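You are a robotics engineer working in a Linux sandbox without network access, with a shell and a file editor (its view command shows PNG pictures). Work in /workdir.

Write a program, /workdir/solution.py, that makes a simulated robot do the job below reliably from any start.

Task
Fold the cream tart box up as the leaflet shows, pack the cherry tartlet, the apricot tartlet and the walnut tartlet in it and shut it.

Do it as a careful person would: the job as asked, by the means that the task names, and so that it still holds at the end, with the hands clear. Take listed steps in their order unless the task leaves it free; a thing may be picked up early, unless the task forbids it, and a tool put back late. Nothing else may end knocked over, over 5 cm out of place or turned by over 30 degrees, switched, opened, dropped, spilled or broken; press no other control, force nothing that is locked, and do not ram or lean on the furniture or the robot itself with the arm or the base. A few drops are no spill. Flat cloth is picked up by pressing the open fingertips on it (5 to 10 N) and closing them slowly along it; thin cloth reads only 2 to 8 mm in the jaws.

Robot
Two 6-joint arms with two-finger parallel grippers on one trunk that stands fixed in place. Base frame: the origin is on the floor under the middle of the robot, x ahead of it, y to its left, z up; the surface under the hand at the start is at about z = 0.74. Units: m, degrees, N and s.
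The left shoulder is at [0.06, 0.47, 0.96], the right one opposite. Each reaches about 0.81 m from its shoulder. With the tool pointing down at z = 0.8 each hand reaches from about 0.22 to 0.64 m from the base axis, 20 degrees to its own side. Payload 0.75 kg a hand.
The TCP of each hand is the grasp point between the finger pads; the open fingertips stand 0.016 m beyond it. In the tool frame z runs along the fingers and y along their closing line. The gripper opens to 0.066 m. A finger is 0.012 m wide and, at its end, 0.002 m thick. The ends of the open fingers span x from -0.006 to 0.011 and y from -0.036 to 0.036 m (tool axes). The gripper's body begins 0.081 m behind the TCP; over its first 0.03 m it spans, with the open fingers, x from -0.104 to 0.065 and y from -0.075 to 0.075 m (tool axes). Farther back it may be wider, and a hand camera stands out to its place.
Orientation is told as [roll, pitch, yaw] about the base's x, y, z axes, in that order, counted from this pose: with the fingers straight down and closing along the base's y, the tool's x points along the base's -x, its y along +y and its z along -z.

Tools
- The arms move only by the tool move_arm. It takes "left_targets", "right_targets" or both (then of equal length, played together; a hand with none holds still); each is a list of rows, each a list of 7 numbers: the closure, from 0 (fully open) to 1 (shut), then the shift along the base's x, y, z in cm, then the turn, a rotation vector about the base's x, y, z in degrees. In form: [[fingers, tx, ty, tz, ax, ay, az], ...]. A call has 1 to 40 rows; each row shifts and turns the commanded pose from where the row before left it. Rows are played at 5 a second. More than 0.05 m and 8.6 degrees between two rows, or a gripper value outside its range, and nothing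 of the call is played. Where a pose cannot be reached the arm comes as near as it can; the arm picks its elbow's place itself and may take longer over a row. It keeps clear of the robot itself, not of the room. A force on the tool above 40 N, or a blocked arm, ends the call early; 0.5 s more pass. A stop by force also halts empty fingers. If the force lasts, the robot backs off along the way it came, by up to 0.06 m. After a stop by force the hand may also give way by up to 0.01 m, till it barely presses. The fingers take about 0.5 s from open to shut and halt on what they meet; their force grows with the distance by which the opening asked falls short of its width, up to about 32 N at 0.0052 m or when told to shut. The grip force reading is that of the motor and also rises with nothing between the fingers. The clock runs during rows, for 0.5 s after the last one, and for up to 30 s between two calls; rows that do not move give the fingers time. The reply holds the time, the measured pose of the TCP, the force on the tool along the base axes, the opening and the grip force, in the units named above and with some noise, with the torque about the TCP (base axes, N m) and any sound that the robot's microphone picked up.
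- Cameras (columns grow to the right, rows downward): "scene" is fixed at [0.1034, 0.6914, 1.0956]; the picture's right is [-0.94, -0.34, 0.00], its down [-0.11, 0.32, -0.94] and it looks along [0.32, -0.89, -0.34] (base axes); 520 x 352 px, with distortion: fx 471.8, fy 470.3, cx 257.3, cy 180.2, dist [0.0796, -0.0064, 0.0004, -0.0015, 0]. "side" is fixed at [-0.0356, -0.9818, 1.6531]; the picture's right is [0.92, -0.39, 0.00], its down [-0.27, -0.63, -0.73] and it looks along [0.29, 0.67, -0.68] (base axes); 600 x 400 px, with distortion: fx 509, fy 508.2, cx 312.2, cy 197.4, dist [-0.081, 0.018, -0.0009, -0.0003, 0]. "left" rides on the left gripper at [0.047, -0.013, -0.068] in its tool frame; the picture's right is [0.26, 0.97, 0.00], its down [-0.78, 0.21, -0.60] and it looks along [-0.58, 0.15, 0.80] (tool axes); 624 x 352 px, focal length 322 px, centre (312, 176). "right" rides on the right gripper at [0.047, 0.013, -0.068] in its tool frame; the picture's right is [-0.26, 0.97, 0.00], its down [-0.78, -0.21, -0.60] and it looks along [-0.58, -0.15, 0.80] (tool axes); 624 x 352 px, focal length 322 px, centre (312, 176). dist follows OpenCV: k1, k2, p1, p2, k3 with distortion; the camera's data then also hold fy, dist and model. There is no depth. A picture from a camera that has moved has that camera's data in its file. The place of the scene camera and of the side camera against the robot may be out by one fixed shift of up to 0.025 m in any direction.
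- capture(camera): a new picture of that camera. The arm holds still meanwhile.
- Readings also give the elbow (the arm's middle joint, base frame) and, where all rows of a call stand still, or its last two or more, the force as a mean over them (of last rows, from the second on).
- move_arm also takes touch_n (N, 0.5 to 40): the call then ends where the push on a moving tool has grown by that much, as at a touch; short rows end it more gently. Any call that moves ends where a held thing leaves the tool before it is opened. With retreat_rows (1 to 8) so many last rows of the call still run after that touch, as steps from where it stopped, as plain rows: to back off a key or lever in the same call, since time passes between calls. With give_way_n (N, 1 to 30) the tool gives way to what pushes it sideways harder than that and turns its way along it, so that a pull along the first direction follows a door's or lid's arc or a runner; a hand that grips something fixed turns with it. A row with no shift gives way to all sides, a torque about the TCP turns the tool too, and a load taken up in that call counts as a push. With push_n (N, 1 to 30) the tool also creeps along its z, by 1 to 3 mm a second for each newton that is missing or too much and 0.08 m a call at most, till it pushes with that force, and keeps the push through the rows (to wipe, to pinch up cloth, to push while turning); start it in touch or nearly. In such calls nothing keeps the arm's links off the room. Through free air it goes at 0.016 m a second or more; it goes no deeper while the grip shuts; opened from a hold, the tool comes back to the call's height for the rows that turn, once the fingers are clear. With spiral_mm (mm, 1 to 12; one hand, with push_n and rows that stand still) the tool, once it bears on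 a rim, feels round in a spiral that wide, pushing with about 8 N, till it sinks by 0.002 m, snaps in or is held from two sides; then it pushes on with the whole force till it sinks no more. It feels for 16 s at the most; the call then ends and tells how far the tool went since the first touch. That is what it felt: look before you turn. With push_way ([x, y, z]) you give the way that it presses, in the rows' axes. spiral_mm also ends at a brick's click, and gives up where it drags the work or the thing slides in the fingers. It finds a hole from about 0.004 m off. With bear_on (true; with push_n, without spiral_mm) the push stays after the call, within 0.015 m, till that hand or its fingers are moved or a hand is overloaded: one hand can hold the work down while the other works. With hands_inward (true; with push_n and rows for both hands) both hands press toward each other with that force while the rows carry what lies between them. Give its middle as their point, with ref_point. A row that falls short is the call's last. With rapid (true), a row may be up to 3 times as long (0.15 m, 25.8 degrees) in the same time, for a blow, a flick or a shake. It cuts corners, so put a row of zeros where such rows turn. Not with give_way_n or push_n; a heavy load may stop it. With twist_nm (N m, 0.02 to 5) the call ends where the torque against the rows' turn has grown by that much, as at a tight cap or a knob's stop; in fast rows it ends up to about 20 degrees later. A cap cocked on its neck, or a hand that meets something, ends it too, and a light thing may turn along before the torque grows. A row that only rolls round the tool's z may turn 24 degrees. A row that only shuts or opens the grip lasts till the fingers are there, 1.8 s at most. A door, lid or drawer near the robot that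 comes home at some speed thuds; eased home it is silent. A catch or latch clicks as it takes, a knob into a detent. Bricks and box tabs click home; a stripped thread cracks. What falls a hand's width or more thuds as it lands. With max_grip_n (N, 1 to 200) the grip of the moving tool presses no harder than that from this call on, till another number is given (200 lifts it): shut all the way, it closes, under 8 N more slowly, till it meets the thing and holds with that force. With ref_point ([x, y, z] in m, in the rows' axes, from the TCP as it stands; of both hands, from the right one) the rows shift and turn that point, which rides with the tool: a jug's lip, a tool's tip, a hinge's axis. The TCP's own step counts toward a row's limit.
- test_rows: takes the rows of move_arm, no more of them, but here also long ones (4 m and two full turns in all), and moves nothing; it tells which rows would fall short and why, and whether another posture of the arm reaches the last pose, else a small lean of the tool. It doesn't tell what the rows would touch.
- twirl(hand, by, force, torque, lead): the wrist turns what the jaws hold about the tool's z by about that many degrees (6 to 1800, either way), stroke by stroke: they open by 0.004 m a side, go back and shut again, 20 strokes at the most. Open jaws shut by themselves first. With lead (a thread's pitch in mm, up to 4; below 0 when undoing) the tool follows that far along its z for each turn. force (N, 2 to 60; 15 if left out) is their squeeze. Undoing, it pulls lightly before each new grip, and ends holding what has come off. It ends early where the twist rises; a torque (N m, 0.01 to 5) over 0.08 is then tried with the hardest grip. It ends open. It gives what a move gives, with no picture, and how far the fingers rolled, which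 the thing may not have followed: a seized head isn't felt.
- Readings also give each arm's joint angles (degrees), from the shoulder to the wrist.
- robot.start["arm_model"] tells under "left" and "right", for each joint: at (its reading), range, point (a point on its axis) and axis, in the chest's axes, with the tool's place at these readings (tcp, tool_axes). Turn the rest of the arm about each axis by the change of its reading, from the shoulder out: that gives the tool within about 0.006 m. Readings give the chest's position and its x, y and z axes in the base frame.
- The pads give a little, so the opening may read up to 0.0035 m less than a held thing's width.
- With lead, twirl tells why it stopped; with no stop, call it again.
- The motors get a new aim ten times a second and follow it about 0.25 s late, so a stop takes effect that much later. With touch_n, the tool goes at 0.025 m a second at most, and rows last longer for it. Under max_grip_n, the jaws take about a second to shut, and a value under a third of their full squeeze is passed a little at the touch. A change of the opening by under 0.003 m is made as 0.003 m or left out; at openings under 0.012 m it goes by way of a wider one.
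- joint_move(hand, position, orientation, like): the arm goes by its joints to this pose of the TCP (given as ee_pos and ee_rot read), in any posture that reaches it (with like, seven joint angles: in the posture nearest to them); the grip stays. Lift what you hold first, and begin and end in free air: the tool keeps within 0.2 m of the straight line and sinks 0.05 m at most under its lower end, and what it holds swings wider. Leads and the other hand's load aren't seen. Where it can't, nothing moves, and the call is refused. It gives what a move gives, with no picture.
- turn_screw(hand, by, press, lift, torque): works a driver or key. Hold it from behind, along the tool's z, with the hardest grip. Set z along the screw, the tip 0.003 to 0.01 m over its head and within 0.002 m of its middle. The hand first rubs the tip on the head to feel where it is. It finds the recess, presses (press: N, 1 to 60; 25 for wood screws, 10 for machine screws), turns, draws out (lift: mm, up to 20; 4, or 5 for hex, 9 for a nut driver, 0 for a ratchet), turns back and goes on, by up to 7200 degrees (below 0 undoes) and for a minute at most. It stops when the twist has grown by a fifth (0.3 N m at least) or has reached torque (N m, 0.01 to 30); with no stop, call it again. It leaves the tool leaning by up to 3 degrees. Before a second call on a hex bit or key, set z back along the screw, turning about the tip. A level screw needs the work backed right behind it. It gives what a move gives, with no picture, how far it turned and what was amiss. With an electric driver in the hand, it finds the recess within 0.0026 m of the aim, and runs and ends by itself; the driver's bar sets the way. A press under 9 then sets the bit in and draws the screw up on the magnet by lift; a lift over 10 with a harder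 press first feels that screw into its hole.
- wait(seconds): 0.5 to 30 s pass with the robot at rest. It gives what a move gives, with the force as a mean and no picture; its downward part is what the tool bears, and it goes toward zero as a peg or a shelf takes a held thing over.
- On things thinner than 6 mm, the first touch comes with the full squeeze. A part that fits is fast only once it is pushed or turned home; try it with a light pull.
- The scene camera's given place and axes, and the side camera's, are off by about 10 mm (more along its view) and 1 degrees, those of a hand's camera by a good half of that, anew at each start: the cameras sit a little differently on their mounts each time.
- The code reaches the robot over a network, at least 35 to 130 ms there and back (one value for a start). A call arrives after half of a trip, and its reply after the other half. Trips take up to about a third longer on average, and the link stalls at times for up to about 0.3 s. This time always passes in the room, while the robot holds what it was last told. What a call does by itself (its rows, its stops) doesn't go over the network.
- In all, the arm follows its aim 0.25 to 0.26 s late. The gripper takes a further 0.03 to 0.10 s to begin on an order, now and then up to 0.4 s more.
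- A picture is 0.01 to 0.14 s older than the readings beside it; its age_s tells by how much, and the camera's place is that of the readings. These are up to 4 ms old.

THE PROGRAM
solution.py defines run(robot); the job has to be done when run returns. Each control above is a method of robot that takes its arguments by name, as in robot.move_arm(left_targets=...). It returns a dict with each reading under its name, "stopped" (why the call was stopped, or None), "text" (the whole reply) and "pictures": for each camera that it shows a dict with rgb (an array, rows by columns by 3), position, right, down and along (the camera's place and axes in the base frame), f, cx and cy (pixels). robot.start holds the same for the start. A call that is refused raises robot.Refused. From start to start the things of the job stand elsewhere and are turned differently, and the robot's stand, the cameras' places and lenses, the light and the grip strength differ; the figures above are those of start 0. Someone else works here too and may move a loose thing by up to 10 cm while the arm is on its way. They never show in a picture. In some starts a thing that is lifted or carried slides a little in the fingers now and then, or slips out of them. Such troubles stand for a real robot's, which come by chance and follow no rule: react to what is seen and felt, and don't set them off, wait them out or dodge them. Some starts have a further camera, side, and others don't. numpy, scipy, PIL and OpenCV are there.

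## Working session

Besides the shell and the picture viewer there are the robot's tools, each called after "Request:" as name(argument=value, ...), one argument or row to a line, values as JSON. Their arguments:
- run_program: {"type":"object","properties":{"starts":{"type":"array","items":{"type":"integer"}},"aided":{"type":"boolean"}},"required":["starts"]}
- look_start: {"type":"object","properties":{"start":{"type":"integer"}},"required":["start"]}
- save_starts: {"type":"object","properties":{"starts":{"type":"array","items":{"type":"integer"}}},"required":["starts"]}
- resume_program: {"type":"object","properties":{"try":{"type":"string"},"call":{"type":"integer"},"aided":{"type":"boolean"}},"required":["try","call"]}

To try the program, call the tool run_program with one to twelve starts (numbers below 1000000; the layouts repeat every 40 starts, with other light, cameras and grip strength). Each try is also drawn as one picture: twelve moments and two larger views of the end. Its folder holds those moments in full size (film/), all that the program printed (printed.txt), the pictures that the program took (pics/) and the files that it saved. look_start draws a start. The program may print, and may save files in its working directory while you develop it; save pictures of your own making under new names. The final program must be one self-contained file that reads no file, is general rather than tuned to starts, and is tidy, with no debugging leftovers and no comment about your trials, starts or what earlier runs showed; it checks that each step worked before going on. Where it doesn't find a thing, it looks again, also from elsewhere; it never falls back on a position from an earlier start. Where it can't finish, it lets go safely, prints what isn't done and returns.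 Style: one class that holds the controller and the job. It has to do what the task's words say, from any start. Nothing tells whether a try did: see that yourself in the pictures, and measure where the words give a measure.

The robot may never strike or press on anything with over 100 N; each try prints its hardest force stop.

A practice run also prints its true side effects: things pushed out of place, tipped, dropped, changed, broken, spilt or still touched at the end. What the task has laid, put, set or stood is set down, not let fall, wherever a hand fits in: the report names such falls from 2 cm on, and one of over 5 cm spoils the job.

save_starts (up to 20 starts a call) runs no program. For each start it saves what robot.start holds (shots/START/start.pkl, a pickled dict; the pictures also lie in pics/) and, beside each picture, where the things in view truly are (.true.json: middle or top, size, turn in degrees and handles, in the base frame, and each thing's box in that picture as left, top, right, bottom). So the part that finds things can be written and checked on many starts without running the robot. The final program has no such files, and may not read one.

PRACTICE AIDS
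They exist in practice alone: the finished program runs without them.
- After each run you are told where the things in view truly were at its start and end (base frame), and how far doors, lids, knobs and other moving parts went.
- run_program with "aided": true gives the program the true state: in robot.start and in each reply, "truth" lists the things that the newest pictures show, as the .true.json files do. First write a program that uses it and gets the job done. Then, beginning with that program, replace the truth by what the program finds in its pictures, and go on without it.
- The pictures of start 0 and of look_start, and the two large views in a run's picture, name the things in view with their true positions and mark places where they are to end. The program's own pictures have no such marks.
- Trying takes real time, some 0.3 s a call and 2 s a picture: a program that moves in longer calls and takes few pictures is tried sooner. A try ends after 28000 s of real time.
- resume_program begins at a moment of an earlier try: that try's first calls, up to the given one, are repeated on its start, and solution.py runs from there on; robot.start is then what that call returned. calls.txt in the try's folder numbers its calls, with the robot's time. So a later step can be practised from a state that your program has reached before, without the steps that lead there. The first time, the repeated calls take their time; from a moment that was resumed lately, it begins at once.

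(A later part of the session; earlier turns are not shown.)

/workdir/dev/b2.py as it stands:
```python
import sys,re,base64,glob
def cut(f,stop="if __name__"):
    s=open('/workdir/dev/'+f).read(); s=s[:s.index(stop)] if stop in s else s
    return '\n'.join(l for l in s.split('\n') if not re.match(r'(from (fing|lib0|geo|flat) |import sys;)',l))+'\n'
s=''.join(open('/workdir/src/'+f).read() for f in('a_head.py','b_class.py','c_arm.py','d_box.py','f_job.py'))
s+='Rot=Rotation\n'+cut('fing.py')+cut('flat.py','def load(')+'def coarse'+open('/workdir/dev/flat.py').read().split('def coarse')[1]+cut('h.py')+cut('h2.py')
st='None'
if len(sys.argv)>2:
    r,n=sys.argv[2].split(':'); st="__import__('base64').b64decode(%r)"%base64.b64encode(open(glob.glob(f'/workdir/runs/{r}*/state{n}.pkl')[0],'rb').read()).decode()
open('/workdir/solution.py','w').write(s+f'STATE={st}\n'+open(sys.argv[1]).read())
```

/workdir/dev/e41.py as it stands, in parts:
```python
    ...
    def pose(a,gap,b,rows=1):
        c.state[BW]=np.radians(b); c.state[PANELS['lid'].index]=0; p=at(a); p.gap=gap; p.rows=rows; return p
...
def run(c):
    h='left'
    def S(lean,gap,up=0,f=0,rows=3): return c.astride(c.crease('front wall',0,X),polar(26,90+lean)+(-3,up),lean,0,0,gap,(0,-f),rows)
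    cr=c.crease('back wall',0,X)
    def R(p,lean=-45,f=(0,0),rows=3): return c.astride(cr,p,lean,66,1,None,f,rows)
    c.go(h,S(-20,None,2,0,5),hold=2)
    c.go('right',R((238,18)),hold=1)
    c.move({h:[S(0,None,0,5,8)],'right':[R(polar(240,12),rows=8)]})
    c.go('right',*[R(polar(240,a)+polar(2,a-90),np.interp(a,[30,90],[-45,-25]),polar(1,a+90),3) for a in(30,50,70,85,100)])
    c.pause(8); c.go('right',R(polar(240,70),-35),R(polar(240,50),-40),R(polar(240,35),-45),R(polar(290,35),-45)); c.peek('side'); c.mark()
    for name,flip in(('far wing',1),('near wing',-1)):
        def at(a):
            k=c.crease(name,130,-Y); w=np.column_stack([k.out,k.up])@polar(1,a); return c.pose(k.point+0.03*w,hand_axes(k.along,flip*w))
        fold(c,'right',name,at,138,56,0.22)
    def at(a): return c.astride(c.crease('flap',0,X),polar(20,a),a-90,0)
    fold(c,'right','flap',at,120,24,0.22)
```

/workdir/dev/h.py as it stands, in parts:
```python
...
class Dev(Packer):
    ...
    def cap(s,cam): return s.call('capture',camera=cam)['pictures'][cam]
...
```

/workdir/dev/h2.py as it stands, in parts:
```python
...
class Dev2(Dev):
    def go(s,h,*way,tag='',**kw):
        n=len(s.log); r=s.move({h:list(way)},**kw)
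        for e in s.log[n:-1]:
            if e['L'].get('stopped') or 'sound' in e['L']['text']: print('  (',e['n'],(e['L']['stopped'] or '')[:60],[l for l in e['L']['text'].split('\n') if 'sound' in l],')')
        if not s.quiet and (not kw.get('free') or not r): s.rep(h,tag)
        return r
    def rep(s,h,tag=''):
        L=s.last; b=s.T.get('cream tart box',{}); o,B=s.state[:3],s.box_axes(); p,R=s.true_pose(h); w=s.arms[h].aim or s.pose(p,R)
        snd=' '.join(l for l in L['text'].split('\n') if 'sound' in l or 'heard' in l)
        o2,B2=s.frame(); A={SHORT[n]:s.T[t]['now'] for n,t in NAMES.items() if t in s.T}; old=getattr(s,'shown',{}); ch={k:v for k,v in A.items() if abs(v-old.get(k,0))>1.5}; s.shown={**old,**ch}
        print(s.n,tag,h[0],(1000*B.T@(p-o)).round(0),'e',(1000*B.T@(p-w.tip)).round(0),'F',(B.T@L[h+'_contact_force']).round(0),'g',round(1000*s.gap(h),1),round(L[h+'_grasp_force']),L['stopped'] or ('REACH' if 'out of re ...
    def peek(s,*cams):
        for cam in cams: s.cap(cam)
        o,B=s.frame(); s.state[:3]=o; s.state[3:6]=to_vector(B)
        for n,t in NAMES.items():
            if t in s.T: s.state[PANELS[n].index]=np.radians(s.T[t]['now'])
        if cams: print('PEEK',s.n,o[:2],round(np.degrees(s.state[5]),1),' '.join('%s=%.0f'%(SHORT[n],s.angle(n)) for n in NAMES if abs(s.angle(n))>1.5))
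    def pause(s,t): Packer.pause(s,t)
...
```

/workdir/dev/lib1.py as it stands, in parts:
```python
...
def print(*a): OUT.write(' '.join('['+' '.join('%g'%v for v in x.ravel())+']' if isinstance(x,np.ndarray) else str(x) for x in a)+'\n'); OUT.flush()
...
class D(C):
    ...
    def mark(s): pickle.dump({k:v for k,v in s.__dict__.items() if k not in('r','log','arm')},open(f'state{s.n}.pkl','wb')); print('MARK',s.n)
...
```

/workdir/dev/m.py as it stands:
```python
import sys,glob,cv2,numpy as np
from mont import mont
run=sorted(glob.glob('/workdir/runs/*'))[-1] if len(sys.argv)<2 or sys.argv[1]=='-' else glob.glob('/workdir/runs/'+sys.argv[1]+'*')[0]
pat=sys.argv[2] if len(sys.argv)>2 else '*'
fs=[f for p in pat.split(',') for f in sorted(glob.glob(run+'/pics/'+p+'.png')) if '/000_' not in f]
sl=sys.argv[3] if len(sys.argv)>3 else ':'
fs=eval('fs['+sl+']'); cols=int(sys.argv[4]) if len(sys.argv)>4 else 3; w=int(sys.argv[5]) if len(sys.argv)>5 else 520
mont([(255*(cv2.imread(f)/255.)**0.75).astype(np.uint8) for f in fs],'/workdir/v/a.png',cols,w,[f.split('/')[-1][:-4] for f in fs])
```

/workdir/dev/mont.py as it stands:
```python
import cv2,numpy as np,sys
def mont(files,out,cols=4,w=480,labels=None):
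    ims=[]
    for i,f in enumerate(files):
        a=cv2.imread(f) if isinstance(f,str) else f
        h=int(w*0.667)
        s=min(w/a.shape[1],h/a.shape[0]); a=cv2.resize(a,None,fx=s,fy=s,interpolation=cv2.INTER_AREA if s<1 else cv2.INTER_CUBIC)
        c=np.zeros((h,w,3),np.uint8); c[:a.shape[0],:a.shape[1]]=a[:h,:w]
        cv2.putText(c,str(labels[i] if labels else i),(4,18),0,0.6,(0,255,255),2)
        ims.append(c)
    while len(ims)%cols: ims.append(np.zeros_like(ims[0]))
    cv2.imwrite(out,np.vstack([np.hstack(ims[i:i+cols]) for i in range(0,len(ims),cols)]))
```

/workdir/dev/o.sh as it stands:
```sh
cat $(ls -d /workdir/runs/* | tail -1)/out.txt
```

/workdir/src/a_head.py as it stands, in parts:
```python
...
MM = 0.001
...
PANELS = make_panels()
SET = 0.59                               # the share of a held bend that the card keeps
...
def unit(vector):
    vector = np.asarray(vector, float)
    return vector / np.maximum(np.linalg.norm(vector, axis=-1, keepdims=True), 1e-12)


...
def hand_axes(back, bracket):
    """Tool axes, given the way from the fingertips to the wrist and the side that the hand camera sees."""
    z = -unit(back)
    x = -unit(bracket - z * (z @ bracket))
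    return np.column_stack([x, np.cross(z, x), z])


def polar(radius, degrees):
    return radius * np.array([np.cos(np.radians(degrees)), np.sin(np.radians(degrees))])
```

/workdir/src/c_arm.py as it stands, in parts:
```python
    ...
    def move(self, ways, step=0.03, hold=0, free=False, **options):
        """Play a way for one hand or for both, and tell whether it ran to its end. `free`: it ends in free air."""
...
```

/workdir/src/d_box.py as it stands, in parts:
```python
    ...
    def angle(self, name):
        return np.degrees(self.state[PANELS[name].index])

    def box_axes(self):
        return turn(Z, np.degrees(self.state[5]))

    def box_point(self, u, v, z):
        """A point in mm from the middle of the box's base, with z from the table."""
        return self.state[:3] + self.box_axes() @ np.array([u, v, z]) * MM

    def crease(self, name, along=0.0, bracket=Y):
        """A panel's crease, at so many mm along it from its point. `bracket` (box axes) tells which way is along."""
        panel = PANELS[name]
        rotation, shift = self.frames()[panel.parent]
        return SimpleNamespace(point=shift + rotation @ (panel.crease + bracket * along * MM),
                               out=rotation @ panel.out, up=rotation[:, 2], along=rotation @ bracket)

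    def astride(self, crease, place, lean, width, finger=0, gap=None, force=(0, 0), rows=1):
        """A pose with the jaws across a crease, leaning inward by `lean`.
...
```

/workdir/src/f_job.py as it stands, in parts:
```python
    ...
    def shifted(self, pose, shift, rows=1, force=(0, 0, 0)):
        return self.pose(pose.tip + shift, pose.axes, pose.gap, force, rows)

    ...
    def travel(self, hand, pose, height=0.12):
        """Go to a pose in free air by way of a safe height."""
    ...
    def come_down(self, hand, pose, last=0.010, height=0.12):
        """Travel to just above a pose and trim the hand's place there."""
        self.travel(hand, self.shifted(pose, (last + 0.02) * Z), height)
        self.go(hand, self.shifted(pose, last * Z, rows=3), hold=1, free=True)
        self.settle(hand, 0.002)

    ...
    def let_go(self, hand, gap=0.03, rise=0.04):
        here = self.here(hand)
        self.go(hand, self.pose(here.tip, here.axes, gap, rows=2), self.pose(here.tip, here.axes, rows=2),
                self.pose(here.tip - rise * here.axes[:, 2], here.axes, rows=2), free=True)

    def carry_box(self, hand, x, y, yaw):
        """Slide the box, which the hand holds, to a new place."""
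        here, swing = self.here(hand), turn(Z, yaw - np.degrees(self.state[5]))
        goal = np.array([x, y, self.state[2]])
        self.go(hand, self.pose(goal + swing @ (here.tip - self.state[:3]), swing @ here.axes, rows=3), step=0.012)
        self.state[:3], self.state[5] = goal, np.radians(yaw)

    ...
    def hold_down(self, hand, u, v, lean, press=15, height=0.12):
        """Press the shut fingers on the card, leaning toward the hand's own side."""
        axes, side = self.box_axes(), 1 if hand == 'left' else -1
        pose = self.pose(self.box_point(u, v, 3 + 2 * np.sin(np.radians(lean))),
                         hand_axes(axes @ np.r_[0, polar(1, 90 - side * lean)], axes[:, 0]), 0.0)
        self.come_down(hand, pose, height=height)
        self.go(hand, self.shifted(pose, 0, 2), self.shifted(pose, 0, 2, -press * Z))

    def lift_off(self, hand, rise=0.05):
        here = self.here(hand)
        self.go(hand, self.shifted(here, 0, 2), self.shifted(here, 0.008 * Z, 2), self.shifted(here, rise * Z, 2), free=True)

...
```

View /workdir/v/a.png

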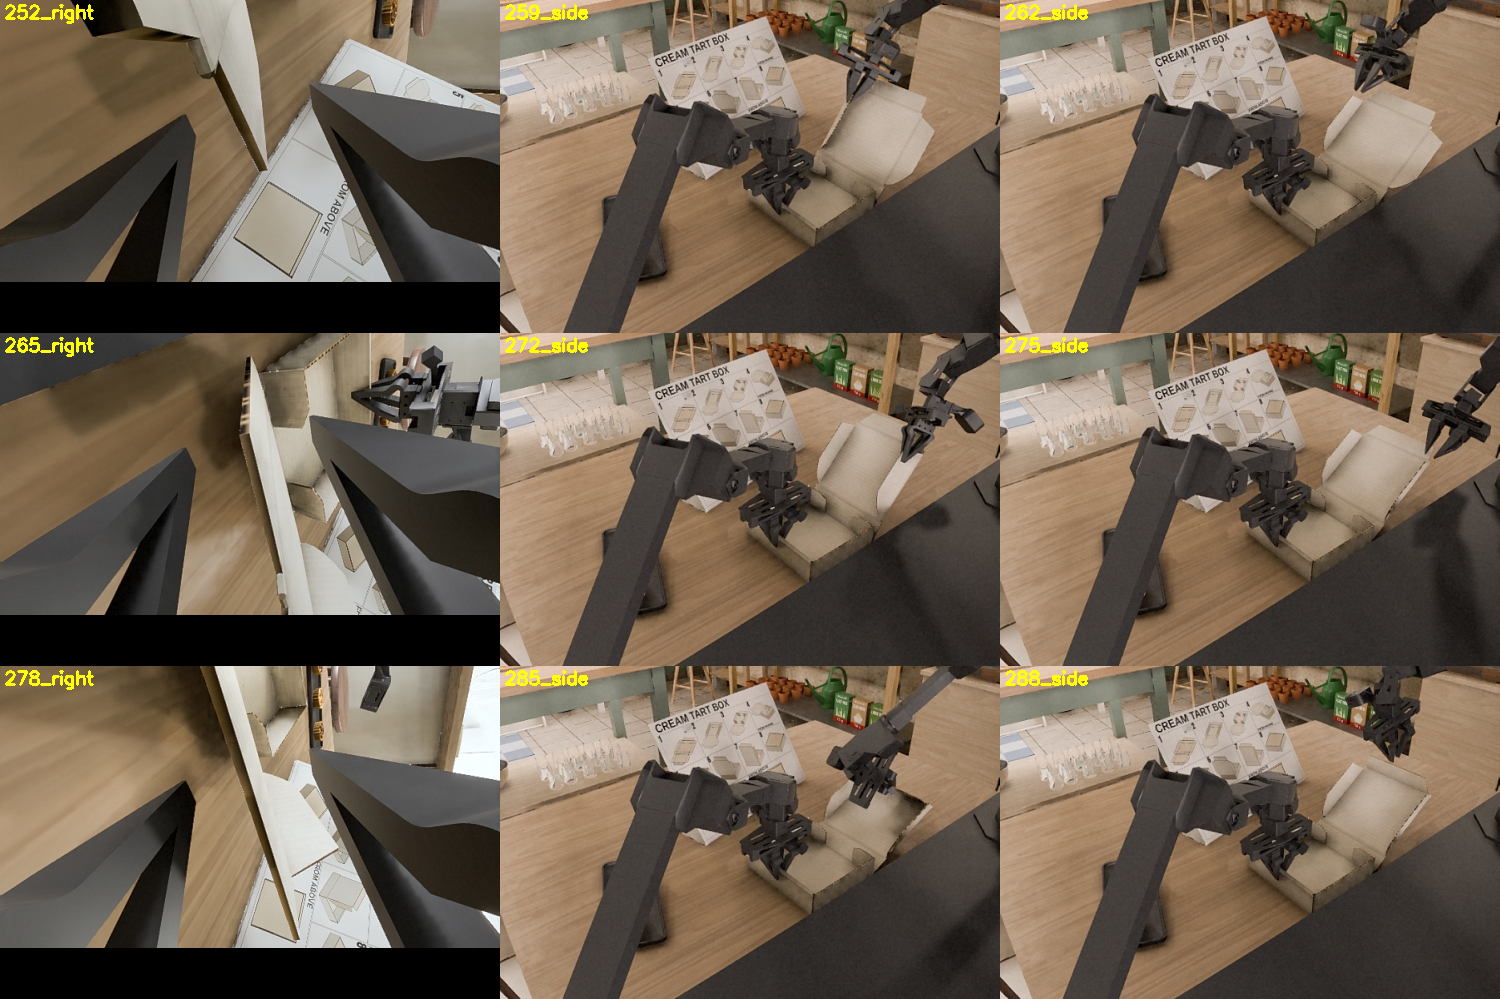

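```bash
cd /workdir; cat > dev/e42.py <<'E'
@guard
def run(c):
    h='left'; c.peek('side'); fr=c.crease('front wall',0,X); bk=c.crease('back wall',0,X); B=c.box_axes()
    c.let_go(h,0.03,0.05)
    def L(p,lean=-45,f=(0,0),rows=3): return c.astride(fr,p,lean,0,0,0,f,rows)
    c.go(h,L((30,70)),L((12,38)),hold=1,free=True); c.go(h,L((3.5,38)),hold=1); c.mark()
    pl=np.column_stack([bk.out,bk.up])
    def R(b,l,off=0,lean=-50,f=0,rows=3,s=130):
        n=polar(1,b+l-90); return c.pose(bk.point+pl@(polar(50,b)+polar(s,b+l)+(4+off)*n)*MM,hand_axes(pl@polar(1,90+lean),bk.out),0.05,pl@(-f*n),rows)
    b=c.angle('back wall'); h='right'
    c.travel(h,R(b,0,25,-55,s=215),0.25); c.go(h,R(b,0,25,-55,s=140),hold=1)
    for a in((55,0),(72,5),(88,14),(90,25),(90,38),(90,48),(90,58),(90,66)): c.go(h,R(*a,f=1.5))
    c.cap('side'); c.cap('left'); c.mark()
    c.go(h,R(90,50),R(90,30),R(85,10),hold=3); c.peek('side','left'); c.mark()
E
python3 dev/b2.py dev/e42.py 064:241
```

```text
(no output)
```

Request:
resume_program(
  try="064_start8",
  call=241,
  aided=true,
)

```text
start 8: the program ran to its end; ended at 547 s after 21 calls; force stops 2, the hardest at 45 N; side effects: tart box front is still touched; tart box lid is still touched; picture: runs/065_start8/film.png
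truly, at the start (base frame, m): cream tart box middle [0.391, -0.061, 0.741], turned 169.0 degrees; cherry tartlet middle [0.416, 0.274, 0.754], turned -110.0 degrees; cream tart box inside top [0.391, -0.063, 0.743], turned 169.0 degrees; apricot tartlet middle [0.492, 0.242, 0.754], turned -70.0 degrees; walnut tartlet middle [0.567, 0.21, 0.754], turned -30.0 degrees; cream tart box right side middle [0.271, -0.039, 0.741], turned to 0.0 degrees (shut 90.0, open 0.0); cream tart box back wall middle [0.37, -0.176, 0.741], turned to -0.0 degrees (shut 90.0, open 0.0); black baking tray middle [0.492, 0.242, 0.746], turned -110.0 degrees; cream tart box right back ear middle [0.25, -0.153, 0.741], turned to 0.0 degrees (shut 90.0, open 0.0); cream tart box inner wall middle [0.423, 0.109, 0.741], turned to 0.0 degrees (shut 90.0, open 0.0); cream tart box front wall middle [0.413, 0.054, 0.741], turned to -0.0 degrees (shut 90.0, open 0.0); cream tart box right front ear middle [0.292, 0.077, 0.741], turned to -0.0 degrees (shut 90.0, open 0.0); cream tart box left side middle [0.512, -0.083, 0.741], turned to 0.0 degrees (shut 90.0, open 0.0); cream tart box wall top middle [0.418, 0.082, 0.741], turned to -0.0 degrees (shut 90.0, open 0.0); cream tart box left back ear middle [0.491, -0.198, 0.741], turned to 0.0 degrees (shut 90.0, open 0.0); cream tart box lid middle [0.35, -0.285, 0.741], turned to 0.0 degrees (shut 90.0, open 0.0)
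truly, at the end (base frame, m): cream tart box middle [0.338, -0.103, 0.742], turned -179.0 degrees; cherry tartlet middle [0.416, 0.274, 0.754], turned -110.0 degrees; cream tart box inside top [0.338, -0.105, 0.743], turned -179.0 degrees; apricot tartlet middle [0.492, 0.242, 0.754], turned -70.0 degrees; walnut tartlet middle [0.567, 0.21, 0.754], turned -30.0 degrees; cream tart box wall top middle [0.337, -0.015, 0.792], turned to 85.1 degrees (shut 90.0, open 0.0); cream tart box front wall middle [0.337, -0.011, 0.767], turned to 89.4 degrees (shut 90.0, open 0.0); cream tart box inner wall middle [0.337, -0.019, 0.767], turned to 94.0 degrees (shut 90.0, open 0.0); cream tart box lid flap middle [0.339, -0.155, 0.963], turned to 70.4 degrees (shut 90.0, open 0.0); cream tart box lid middle [0.34, -0.192, 0.875], turned to 26.9 degrees (shut 90.0, open 0.0); cream tart box right lid wing middle [0.241, -0.175, 0.874], turned to 74.9 degrees (shut 90.0, open 0.0); cream tart box left lid wing middle [0.437, -0.171, 0.874], turned to 77.5 degrees (shut 90.0, open 0.0); cream tart box left side middle [0.436, -0.102, 0.767], turned to 89.0 degrees (shut 90.0, open 0.0); cream tart box right side middle [0.24, -0.105, 0.767], turned to 89.0 degrees (shut 90.0, open 0.0); cream tart box back wall middle [0.34, -0.202, 0.766], turned to 74.1 degrees (shut 90.0, open 0.0); cream tart box right back ear middle [0.27, -0.193, 0.767], turned to 88.4 degrees (shut 90.0, open 0.0)
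truly, parts that move: cream tart box right side turns from 90 (shut) to 0 (open) degrees: 0 at the start, 0 to 89 on the way, 89 at the end; cream tart box back wall turns from 90 (shut) to 0 (open) degrees: -0 at the start, -11.4 to 91.2 on the way, 74.1 at the end; cream tart box right back ear turns from 90 (shut) to 0 (open) degrees: 0 at the start, 0 to 109.4 on the way, 88.4 at the end; cream tart box inner wall turns from 90 (shut) to 0 (open) degrees: 0 at the start, 0 to 96.5 on the way, 94 at the end; cream tart box front wall turns from 90 (shut) to 0 (open) degrees: -0 at the start, -0 to 90.5 on the way, 89.4 at the end; cream tart box right front ear turns from 90 (shut) to 0 (open) degrees: -0 at the start, -0 to -0 on the way, -0 at the end; cream tart box left side turns from 90 (shut) to 0 (open) degrees: 0 at the start, 0 to 89 on the way, 89 at the end; cream tart box wall top turns from 90 (shut) to 0 (open) degrees: -0 at the start, -0 to 85.7 on the way, 85.1 at the end
```

```bash
cd /workdir; sh dev/o.sh; python3 dev/m.py - '*' '-4:' 2 560
```

```text
PEEK 242 [0.335 -0.1] 1.0 FW=90 WT=86 IW=95 BW=35 FL=70 fs=89 ffe=90 fbe=87 fw=79 ns=89 nfe=90 nbe=87 nw=76
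245  l [0 95 39] e [0 0 0] F [-3 5 2] g 0.0 23   | [0 0 0]  IW=94 BW=35
MARK 245
247  r [-1 -264 88] e [-1 0 1] F [2 -1 1] g 49.8 0   | [0 0 0]  
248  r [1 -197 150] e [1 2 3] F [-1 -1 -4] g 49.8 0   | [0 0 0]  BW=56 LID=1
249  r [0 -138 179] e [0 2 4] F [-1 -1 -4] g 49.8 0   | [1 -1 0] 1 BW=73 LID=4
250  r [-2 -69 181] e [-2 1 1] F [-4 -3 0] g 49.8 0   | [1 -3 0] 4 BW=90 LID=8 fbe=90 nbe=90
251  r [0 -40 172] e [0 0 1] F [-4 -4 3] g 50.0 0   | [1 -7 0] 15 LID=15
252  r [1 -16 159] e [1 -1 2] F [-4 -4 1] g 50.0 0   | [1 -7 1] 17 LID=34
253  r [8 -2 152] e [8 -4 10] F [-5 -12 14] g 50.0 1   | [8 -2 0] 18 LID=41 fbe=93 nbe=93
  ( 254 stopped in row 3 (right hand): the force on the tool passed  [] )
255  r [18 11 158] e [0 0 0] F [0 -5 4] g 50.0 0   | [18 3 0] 22 fbe=104 nbe=104
  ( 256 stopped in row 3 (right hand): the force on the tool passed  [] )
257  r [30 14 161] e [0 0 0] F [0 -5 4] g 50.2 1   | [31 5 4] 23 fbe=108 fw=78 nbe=108
MARK 259
260  r [0 -86 191] e [0 2 9] F [5 2 -1] g 49.8 0   | [3 -3 0]  BW=74 LID=27
PEEK 262 [0.338 -0.103] 1.0 FW=89 WT=85 IW=94 BW=74 LID=27 FL=70 fs=89 ffe=90 fbe=108 fw=78 ns=89 nfe=90 nbe=108 nw=75
MARK 262
MARK 262
```

View /workdir/v/a.png

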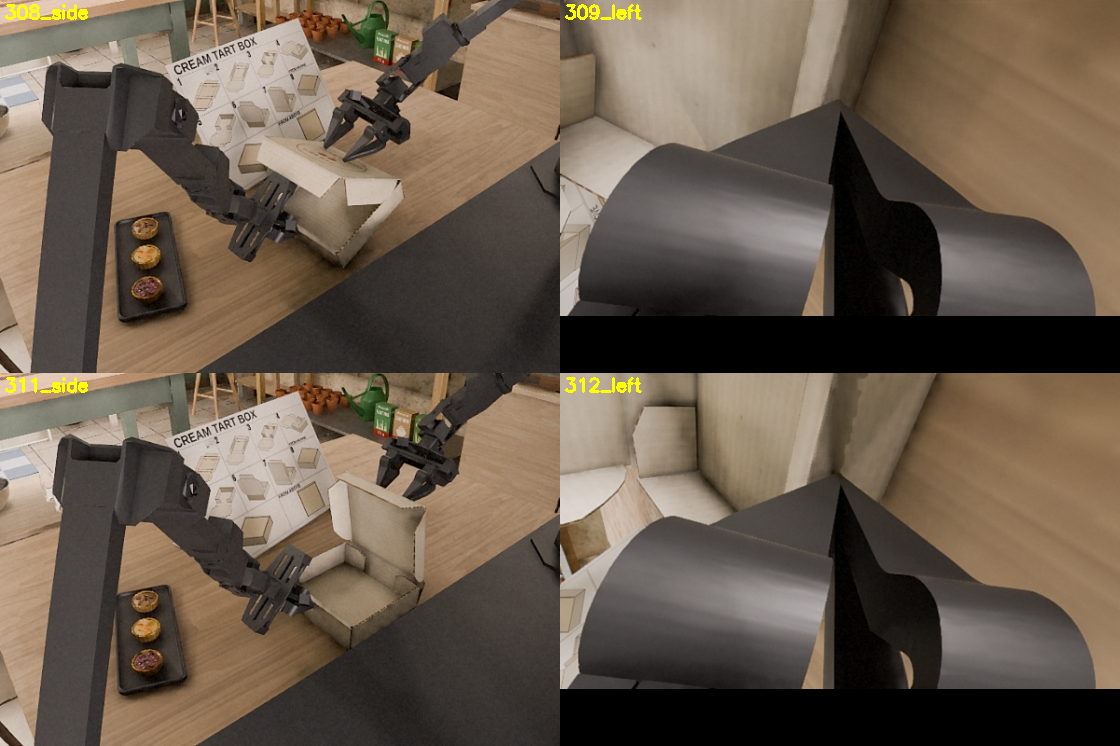

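```bash
cd /workdir; cat > dev/e43.py <<'E'
BW=PANELS['back wall'].index
def fold(c,hand,name,at,peak,bw,height):
    b0=c.angle('back wall'); start=c.angle(name); bw=b0 if bw is None else bw
    def pose(a,gap,b,rows=1):
        c.state[BW]=np.radians(b); p=at(a); p.gap=gap; p.rows=rows; return p
    ready=pose(start,0.045,b0,3)
    c.travel(hand,c.shifted(ready,-0.045*ready.axes[:,2]),height); c.go(hand,ready,hold=1,free=True)
    c.go(hand,pose(start,0.0005,b0,3),hold=2,max_grip_n=25)
    A=np.linspace(start,peak,22)[1:]
    for part in(A[:18],A[18:]): c.go(hand,*[pose(a,None,np.interp(a,[0,70],[b0,bw])) for a in part])
    c.pause(8); c.cap('side'); c.rep(hand)
    c.go(hand,*[pose(a,None,b) for a,b in zip(np.linspace(peak,SET*peak,11)[1:],np.linspace(bw,b0,10))])
    c.let_go(hand,0.02); c.peek('side',hand); c.mark()
@guard
def run(c):
    c.peek(); h='left'
    def S(lean,gap,up=0,f=0,rows=3): return c.astride(c.crease('front wall',0,X),polar(26,90+lean)+(-3,up),lean,0,0,gap,(0,-f),rows)
    c.carry_box(h,0.32,-0.05,0); c.peek()
    cr=c.crease('back wall',0,X)
    def R(p,lean=-45,f=(0,0),rows=3,w=66): return c.astride(cr,p,lean,w,1,None,f,rows)
    c.go('right',R((285,20)),free=True)
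    c.go(h,S(-17,None,2,0,5),hold=2)
    c.go('right',R((238,16)),hold=1)
    c.move({h:[S(0,None,0,3,8)],'right':[R((238,20),rows=8)]}); c.rep(h)
    c.let_go(h,0.03,0.04); c.peek(); c.hold_down(h,0,45,28,15,0.07); c.mark()
    for part in((15,30,50,70,85),(100,),(108,),(116,)): c.go('right',*[R(polar(236,a)+polar(2,a-90),np.interp(a,[30,90],[-45,-25]),polar(1,a+90),3,np.interp(a,[30,70],[66,30])) for a in part])
    c.pause(8); c.cap('side'); c.go('right',R(polar(240,70),-35,w=30),R(polar(240,50),-40),R(polar(240,40),-45),R(polar(290,40),-45)); c.peek('side'); c.mark()
    for name,flip in(('far wing',1),('near wing',-1)):
        def at(a):
            k=c.crease(name,135,-Y); w=np.column_stack([k.out,k.up])@polar(1,a); return c.pose(k.point+0.027*w,hand_axes(k.along+0.4*w,flip*w))
        fold(c,'right',name,at,149,None,0.25)
    def at(a): return c.astride(c.crease('flap',0,X),polar(20,a),a-90,0)
    fold(c,'right','flap',at,108,34-c.angle('lid'),0.25)
E
python3 dev/b2.py dev/e43.py 063:198
```

```text
(no output)
```

Request:
resume_program(
  try="063_start8",
  call=198,
  aided=true,
)

```text
start 8: the program ran to its end; ended at 532 s after 52 calls; force stops 0; side effects: tart box is still touched; tart box inner is still touched; picture: runs/066_start8/film.png
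truly, at the start (base frame, m): cream tart box middle [0.391, -0.061, 0.741], turned 169.0 degrees; cherry tartlet middle [0.416, 0.274, 0.754], turned -110.0 degrees; cream tart box inside top [0.391, -0.063, 0.743], turned 169.0 degrees; apricot tartlet middle [0.492, 0.242, 0.754], turned -70.0 degrees; walnut tartlet middle [0.567, 0.21, 0.754], turned -30.0 degrees; cream tart box right side middle [0.271, -0.039, 0.741], turned to 0.0 degrees (shut 90.0, open 0.0); cream tart box back wall middle [0.37, -0.176, 0.741], turned to -0.0 degrees (shut 90.0, open 0.0); black baking tray middle [0.492, 0.242, 0.746], turned -110.0 degrees; cream tart box right back ear middle [0.25, -0.153, 0.741], turned to 0.0 degrees (shut 90.0, open 0.0); cream tart box inner wall middle [0.423, 0.109, 0.741], turned to 0.0 degrees (shut 90.0, open 0.0); cream tart box front wall middle [0.413, 0.054, 0.741], turned to -0.0 degrees (shut 90.0, open 0.0); cream tart box right front ear middle [0.292, 0.077, 0.741], turned to -0.0 degrees (shut 90.0, open 0.0); cream tart box left side middle [0.512, -0.083, 0.741], turned to 0.0 degrees (shut 90.0, open 0.0); cream tart box wall top middle [0.418, 0.082, 0.741], turned to -0.0 degrees (shut 90.0, open 0.0); cream tart box left back ear middle [0.491, -0.198, 0.741], turned to 0.0 degrees (shut 90.0, open 0.0); cream tart box lid middle [0.35, -0.285, 0.741], turned to 0.0 degrees (shut 90.0, open 0.0)
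truly, at the end (base frame, m): cream tart box middle [0.318, -0.039, 0.741], turned -179.0 degrees; cherry tartlet middle [0.416, 0.274, 0.754], turned -110.0 degrees; cream tart box inside top [0.318, -0.041, 0.743], turned -179.0 degrees; apricot tartlet middle [0.492, 0.242, 0.754], turned -70.0 degrees; walnut tartlet middle [0.567, 0.21, 0.754], turned -30.0 degrees; cream tart box inner wall middle [0.317, 0.046, 0.768], turned to 94.3 degrees (shut 90.0, open 0.0); cream tart box front wall middle [0.317, 0.053, 0.767], turned to 89.4 degrees (shut 90.0, open 0.0); cream tart box wall top middle [0.317, 0.049, 0.792], turned to 84.8 degrees (shut 90.0, open 0.0); cream tart box lid flap middle [0.321, -0.28, 0.919], turned to 62.3 degrees (shut 90.0, open 0.0); cream tart box left side middle [0.416, -0.038, 0.767], turned to 88.9 degrees (shut 90.0, open 0.0); cream tart box right side middle [0.22, -0.04, 0.767], turned to 88.9 degrees (shut 90.0, open 0.0); cream tart box lid middle [0.321, -0.229, 0.835], turned to 11.4 degrees (shut 90.0, open 0.0); cream tart box left back ear middle [0.389, -0.128, 0.767], turned to 87.0 degrees (shut 90.0, open 0.0); cream tart box right back ear middle [0.249, -0.13, 0.767], turned to 86.8 degrees (shut 90.0, open 0.0); cream tart box back wall middle [0.319, -0.151, 0.756], turned to 36.4 degrees (shut 90.0, open 0.0); cream tart box left lid wing middle [0.415, -0.215, 0.851], turned to 86.6 degrees (shut 90.0, open 0.0)
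truly, parts that move: cream tart box right side turns from 90 (shut) to 0 (open) degrees: 0 at the start, 0 to 88.9 on the way, 88.9 at the end; cream tart box back wall turns from 90 (shut) to 0 (open) degrees: -0 at the start, -8.5 to 90.5 on the way, 36.4 at the end; cream tart box right back ear turns from 90 (shut) to 0 (open) degrees: 0 at the start, 0 to 90 on the way, 86.8 at the end; cream tart box inner wall turns from 90 (shut) to 0 (open) degrees: 0 at the start, 0 to 96.3 on the way, 94.3 at the end; cream tart box front wall turns from 90 (shut) to 0 (open) degrees: -0 at the start, -0 to 89.7 on the way, 89.4 at the end; cream tart box right front ear turns from 90 (shut) to 0 (open) degrees: -0 at the start, -0 to 89.6 on the way, 89.6 at the end; cream tart box left side turns from 90 (shut) to 0 (open) degrees: 0 at the start, 0 to 88.9 on the way, 88.9 at the end; cream tart box wall top turns from 90 (shut) to 0 (open) degrees: -0 at the start, -0 to 84.8 on the way, 84.8 at the end
```

```bash
cd /workdir; sh dev/o.sh; python3 dev/m.py - '*side' '-8:' 4 400
```

```text
199  l [-10 140 26] e [0 -1 -1] F [3 -6 -3] g 8.4 33   | [-11 50 0]  
201  l [-2 97 26] e [-2 0 -2] F [3 -6 -3] g 8.4 34   | [-4 4 0] 16 IW=96 BW=-8 LID=-6
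202  r [-2 -306 41] e [-2 0 0] F [0 -1 2] g 65.7 0   | [-4 4 0] 16 
203  l [0 89 26] e [0 0 -2] F [-4 7 3] g 8.4 33   | [-1 0 0]  BW=5 LID=4
209  l [1 42 5] e [1 -3 1] F [0 -1 18] g 0.0 23   | [-2 9 0] 2 BW=2 LID=2
MARK 209
210  r [-1 -99 244] e [0 1 1] F [-3 -4 -1] g 30.6 0   | [-2 9 0] 2 BW=71 LID=13 FL=2
211  r [-2 -41 242] e [-2 -2 1] F [-4 -6 -2] g 30.6 0   | [-2 9 0] 2 BW=86 fbe=89 nbe=89
212  r [0 -10 235] e [0 -3 2] F [-3 -6 0] g 30.6 0   | [-2 9 0] 2 BW=90 LID=16
213  r [1 22 222] e [1 -2 1] F [-4 -7 -1] g 30.6 1   | [-2 9 0] 2 LID=27
216  r [-1 -290 212] e [0 0 0] F [0 1 -4] g 65.9 0   | [-2 12 0]  IW=94 BW=41 LID=11 fbe=87 nbe=87
PEEK 217 [0.317 -0.039] 0.0 FW=89 WT=85 IW=94 BW=41 LID=11 FL=2 fs=89 ffe=90 fbe=87 ns=89 nfe=90 nbe=87
MARK 217
220  r [119 -212 140] e [-1 -1 -1] F [-1 0 2] g 1.9 33   | [0 0 0]  
221  r [74 -193 154] e [-2 1 0] F [5 4 -2] g 1.9 33   | [0 0 0]  LID=10 fw=126
222  r [68 -201 148] e [-2 -1 -2] F [4 4 -1] g 2.1 33   | [0 0 0]  FL=-28 fw=146
224  r [68 -201 148] e [-2 -1 -3] F [3 4 -2] g 2.1 33   | [0 0 0]  
225  r [93 -188 158] e [-1 2 0] F [-5 0 -3] g 1.7 33   | [0 0 0]  FL=-14 fw=88
PEEK 228 [0.317 -0.039] 0.2 FW=90 WT=85 IW=94 BW=42 LID=10 FL=-14 fs=89 ffe=90 fbe=87 fw=87 ns=89 nfe=90 nbe=87
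MARK 228
231  r [-119 -216 139] e [1 -2 -1] F [0 1 3] g 1.9 33   | [0 0 0]  fw=87
232  r [-76 -194 155] e [1 3 2] F [-4 1 -3] g 1.9 33   | [1 0 1]  nw=126
233  r [-70 -201 150] e [0 1 1] F [2 2 0] g 2.3 33   | [0 0 0]  LID=8 FL=-22 nw=144
235  r [-70 -202 149] e [0 1 1] F [1 2 0] g 2.3 32   | [0 0 0]  
236  r [-94 -191 158] e [0 1 1] F [2 4 -1] g 1.7 33   | [1 0 1]  FL=-10 nw=88
PEEK 239 [0.318 -0.039] 0.8 FW=90 WT=85 IW=94 BW=42 LID=8 FL=-10 fs=89 ffe=90 fbe=87 fw=87 ns=89 nfe=90 nbe=87 nw=86
MARK 239
242  r [0 -254 180] e [0 1 0] F [3 -1 0] g 1.9 33   | [0 0 0]  nw=86
243  r [0 -269 137] e [0 -1 1] F [-5 -5 2] g 1.7 32   | [0 0 0]  LID=11 FL=89
244  r [0 -266 133] e [0 -2 1] F [-6 -6 3] g 1.7 33   | [0 0 0]  FL=106
246  r [1 -265 133] e [1 -1 1] F [-4 -6 2] g 1.7 33   | [0 0 0]  
247  r [1 -231 187] e [1 1 1] F [-3 0 -2] g 1.7 33   | [0 0 0]  FL=62
PEEK 250 [0.318 -0.039] 0.8 FW=89 WT=85 IW=94 BW=36 LID=11 FL=62 fs=89 ffe=90 fbe=87 fw=87 ns=89 nfe=90 nbe=87 nw=86
MARK 250
MARK 250
```

View /workdir/v/a.png

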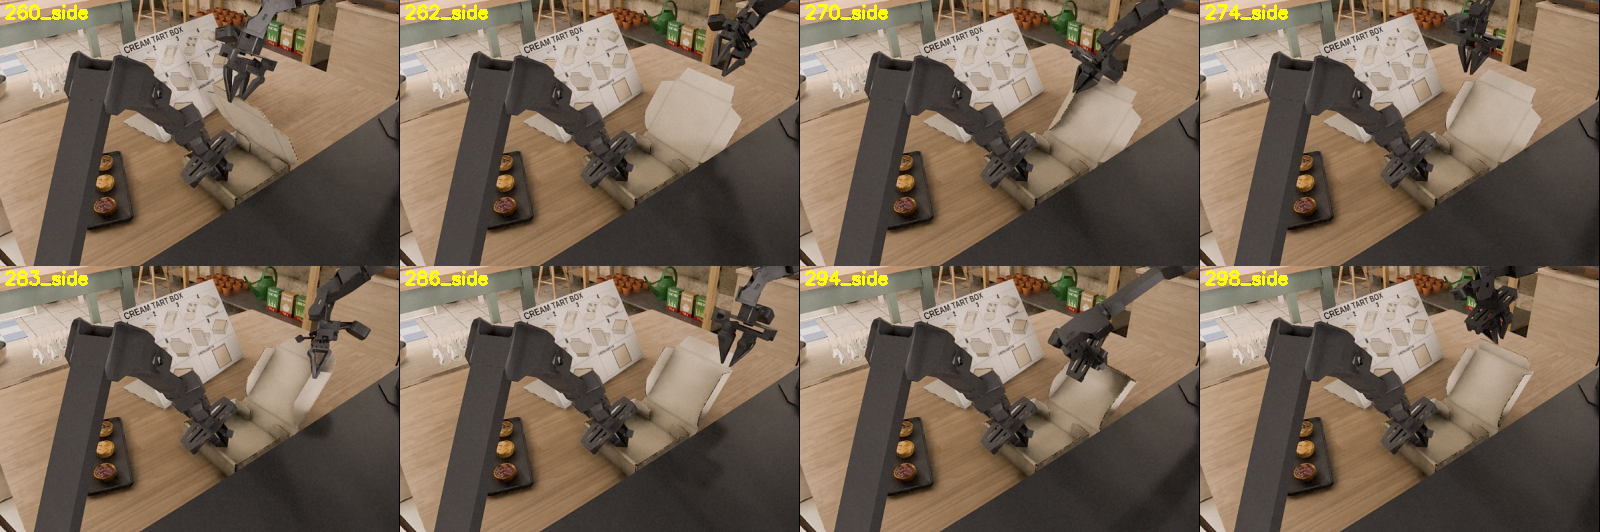

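```bash
cd /workdir; cat > dev/e44.py <<'E'
@guard
def run(c):
    h='left'; c.lift_off(h,0.09); c.peek('side'); B=c.box_axes()
    for name,(u,v) in zip(('cherry','apricot','walnut'),((38,-35),(-38,-35),(0,26))):
        t=np.array(c.T[name+' tartlet']['centre']); t[2]=0.745+0.005
        back=unit((c.arms[h].points[0]-t)*[1,1,0]); lean=np.radians(18)
        A=hand_axes(back*np.sin(lean)+Z*np.cos(lean),-back); p=c.pose(t,A,0.066)
        c.come_down(h,p,0.03,0.1); c.cap(h); c.go(h,c.shifted(p,0,3),hold=1); c.go(h,c.pose(t,A,0.0),hold=7,max_grip_n=5)
        q=c.pose(c.box_point(u,v,3+5),hand_axes(B[:,1]*np.sin(lean)+Z*np.cos(lean),-B[:,1]))
        c.come_down(h,q,0.01,0.085); c.go(h,c.shifted(q,0,3),hold=1); c.go(h,c.pose(q.tip,q.axes,0.062),hold=2); c.go(h,c.shifted(q,0.08*Z,3),free=True); c.cap(h)
        print(c.T[name+' tartlet']); c.peek()
    c.mark()
    fr=c.crease('front wall',0,X); bk=c.crease('back wall',0,X)
    def L(p,lean=-45,f=(0,0),rows=3): return c.astride(fr,p,lean,0,0,0,f,rows)
    c.travel(h,L((25,60)),0.1); c.go(h,L((12,42)),hold=1,free=True,max_grip_n=200); c.go(h,L((3.5,42)),hold=1); c.mark()
    pl=np.column_stack([bk.out,bk.up])
    def R(b,l,off=0,lean=-50,f=0,rows=3,s=135):
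        n=polar(1,b+l-90); return c.pose(bk.point+pl@(polar(50,b)+polar(s,b+l)+(4+off)*n)*MM,hand_axes(pl@polar(1,90+lean),bk.out),0.05,pl@(-f*n),rows)
    b,l=c.angle('back wall'),c.angle('lid'); h='right'
    c.travel(h,R(b,l,25,-50,s=215),0.25); c.go(h,R(b,l,25,-50,s=140),hold=1)
    for a in((55,15),(72,20),(88,27),(90,38),(90,48),(90,58),(90,66)):
        if not c.go(h,R(*a,f=1.5)): break
    c.cap('side'); c.cap('left'); c.mark()
E
python3 dev/b2.py dev/e44.py 066:250
```

```text
(no output)
```

Request:
resume_program(
  try="066_start8",
  call=250,
  aided=true,
)

```text
start 8: the program ran to its end; ended at 624 s after 60 calls; force stops 0; side effects: tart box front is still touched; tart box lid is still touched; picture: runs/067_start8/film.png
truly, at the start (base frame, m): cream tart box middle [0.391, -0.061, 0.741], turned 169.0 degrees; cherry tartlet middle [0.416, 0.274, 0.754], turned -110.0 degrees; cream tart box inside top [0.391, -0.063, 0.743], turned 169.0 degrees; apricot tartlet middle [0.492, 0.242, 0.754], turned -70.0 degrees; walnut tartlet middle [0.567, 0.21, 0.754], turned -30.0 degrees; cream tart box right side middle [0.271, -0.039, 0.741], turned to 0.0 degrees (shut 90.0, open 0.0); cream tart box back wall middle [0.37, -0.176, 0.741], turned to -0.0 degrees (shut 90.0, open 0.0); black baking tray middle [0.492, 0.242, 0.746], turned -110.0 degrees; cream tart box right back ear middle [0.25, -0.153, 0.741], turned to 0.0 degrees (shut 90.0, open 0.0); cream tart box inner wall middle [0.423, 0.109, 0.741], turned to 0.0 degrees (shut 90.0, open 0.0); cream tart box front wall middle [0.413, 0.054, 0.741], turned to -0.0 degrees (shut 90.0, open 0.0); cream tart box right front ear middle [0.292, 0.077, 0.741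], turned to -0.0 degrees (shut 90.0, open 0.0); cream tart box left side middle [0.512, -0.083, 0.741], turned to 0.0 degrees (shut 90.0, open 0.0); cream tart box wall top middle [0.418, 0.082, 0.741], turned to -0.0 degrees (shut 90.0, open 0.0); cream tart box left back ear middle [0.491, -0.198, 0.741], turned to 0.0 degrees (shut 90.0, open 0.0); cream tart box lid middle [0.35, -0.285, 0.741], turned to 0.0 degrees (shut 90.0, open 0.0)
truly, at the end (base frame, m): cream tart box middle [0.318, -0.038, 0.741], turned -179.0 degrees; cherry tartlet middle [0.357, -0.073, 0.752], turned -169.0 degrees; cream tart box inside top [0.318, -0.04, 0.743], turned -179.0 degrees; walnut tartlet middle [0.316, -0.01, 0.752], turned -92.0 degrees; cream tart box wall top middle [0.315, 0.05, 0.792], turned to 84.8 degrees (shut 90.0, open 0.0); cream tart box front wall middle [0.315, 0.054, 0.767], turned to 89.4 degrees (shut 90.0, open 0.0); cream tart box inner wall middle [0.316, 0.047, 0.768], turned to 94.3 degrees (shut 90.0, open 0.0); cream tart box lid middle [0.318, -0.05, 0.826], turned to 66.0 degrees (shut 90.0, open 0.0); cream tart box lid flap middle [0.316, 0.045, 0.848], turned to 62.2 degrees (shut 90.0, open 0.0); cream tart box left lid wing middle [0.412, -0.037, 0.809], turned to 87.1 degrees (shut 90.0, open 0.0); cream tart box right lid wing middle [0.224, -0.041, 0.809], turned to 87.1 degrees (shut 90.0, open 0.0); cream tart box left side middle [0.415, -0.036, 0.767], turned to 88.9 degrees (shut 90.0, open 0.0); cream tart box right side middle [0.22, -0.04, 0.767], turned to 88.9 degrees (shut 90.0, open 0.0); cream tart box back wall middle [0.32, -0.129, 0.767], turned to 90.5 degrees (shut 90.0, open 0.0); cream tart box left back ear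 middle [0.389, -0.125, 0.767], turned to 90.0 degrees (shut 90.0, open 0.0); black baking tray middle [0.492, 0.242, 0.746], turned -110.0 degrees
truly, parts that move: cream tart box right side turns from 90 (shut) to 0 (open) degrees: 0 at the start, 0 to 88.9 on the way, 88.9 at the end; cream tart box back wall turns from 90 (shut) to 0 (open) degrees: -0 at the start, -8.5 to 90.5 on the way, 90.5 at the end; cream tart box right back ear turns from 90 (shut) to 0 (open) degrees: 0 at the start, 0 to 90 on the way, 90 at the end; cream tart box inner wall turns from 90 (shut) to 0 (open) degrees: 0 at the start, 0 to 96.3 on the way, 94.3 at the end; cream tart box front wall turns from 90 (shut) to 0 (open) degrees: -0 at the start, -0 to 89.7 on the way, 89.4 at the end; cream tart box right front ear turns from 90 (shut) to 0 (open) degrees: -0 at the start, -0 to -0 on the way, -0 at the end; cream tart box left side turns from 90 (shut) to 0 (open) degrees: 0 at the start, 0 to 88.9 on the way, 88.9 at the end; cream tart box wall top turns from 90 (shut) to 0 (open) degrees: -0 at the start, -0 to 84.8 on the way, 84.8 at the end
```

```bash
cd /workdir; sh dev/o.sh; python3 dev/m.py - '*' '-8:' 3 500
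```

```text
PEEK 252 [0.317 -0.036] 1.0 FW=89 WT=85 IW=94 BW=36 LID=11 FL=62 fs=89 ffe=90 fbe=87 fw=86 ns=89 nfe=90 nbe=87 nw=86
256  l [104 309 10] e [0 1 0] F [1 -1 2] g 65.7 0   | [0 0 0]  BW=36
257  l [103 307 10] e [-1 -1 0] F [2 -2 0] g 42.9 2   | [0 0 0]  
263  l [38 -36 9] e [0 -1 1] F [-4 6 1] g 42.0 3   | [0 0 0]  
264  l [38 -35 9] e [0 0 1] F [6 -9 -3] g 61.9 0   | [0 0 0]  
{'name': 'cherry tartlet', 'centre': [0.356, -0.071, 0.752], 'size': [0.05, 0.05, 0.019], 'yaw': -169.0, 'tilt': 0, 'foot_top_z': [0.743, 0.762]}
271  l [179 277 8] e [-1 2 -2] F [0 0 2] g 65.9 0   | [0 0 0]  
272  l [179 273 10] e [0 -2 0] F [-3 2 2] g 43.9 3   | [0 0 0]  
278  l [-36 -36 10] e [2 -1 2] F [-1 5 2] g 42.8 3   | [0 0 0]  
279  l [-38 -33 7] e [0 2 -1] F [1 -1 1] g 61.7 0   | [0 -1 0]  
{'name': 'apricot tartlet', 'centre': [0.282, -0.072, 0.752], 'size': [0.05, 0.05, 0.019], 'yaw': -131.0, 'tilt': 0, 'foot_top_z': [0.743, 0.762]}
288  l [254 244 10] e [0 1 0] F [2 0 2] g 65.7 0   | [0 0 0]  
289  l [255 242 12] e [0 0 2] F [-5 3 2] g 47.1 5   | [0 0 0]  
293  l [-1 28 8] e [-1 2 0] F [0 0 2] g 47.1 4   | [0 0 0]  
294  l [1 26 10] e [1 0 2] F [-3 6 2] g 62.1 0   | [0 0 0]  
{'name': 'walnut tartlet', 'centre': [0.315, -0.008, 0.752], 'size': [0.05, 0.05, 0.019], 'yaw': -92.0, 'tilt': 0, 'foot_top_z': [0.743, 0.762]}
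MARK 296
299  l [1 95 42] e [1 0 -1] F [-3 4 2] g 0.0 18   | [0 0 0]  
MARK 299
301  r [1 -249 112] e [1 0 -2] F [1 -2 2] g 49.8 0   | [0 -1 0]  
302  r [1 -169 171] e [1 1 3] F [0 -1 -4] g 49.8 0   | [0 -1 0]  BW=57 LID=14
303  r [1 -105 186] e [1 1 2] F [-3 -4 -1] g 49.8 0   | [0 -1 0]  BW=75 LID=18
304  r [0 -39 175] e [0 1 0] F [-3 -4 1] g 49.8 0   | [0 -1 0]  BW=90 LID=24 fbe=90
305  r [2 -12 160] e [2 0 -1] F [-4 -5 3] g 49.8 0   | [1 -1 0]  LID=37
306  r [2 5 143] e [2 -1 -1] F [-2 -5 2] g 49.8 0   | [1 -1 0]  LID=47
307  r [2 20 126] e [2 -1 -1] F [-3 -4 3] g 49.8 0   | [1 -1 0]  LID=58
308  r [3 29 109] e [3 -1 -1] F [-2 -5 3] g 49.8 0   | [1 -1 0]  LID=66
MARK 310
MARK 310
```

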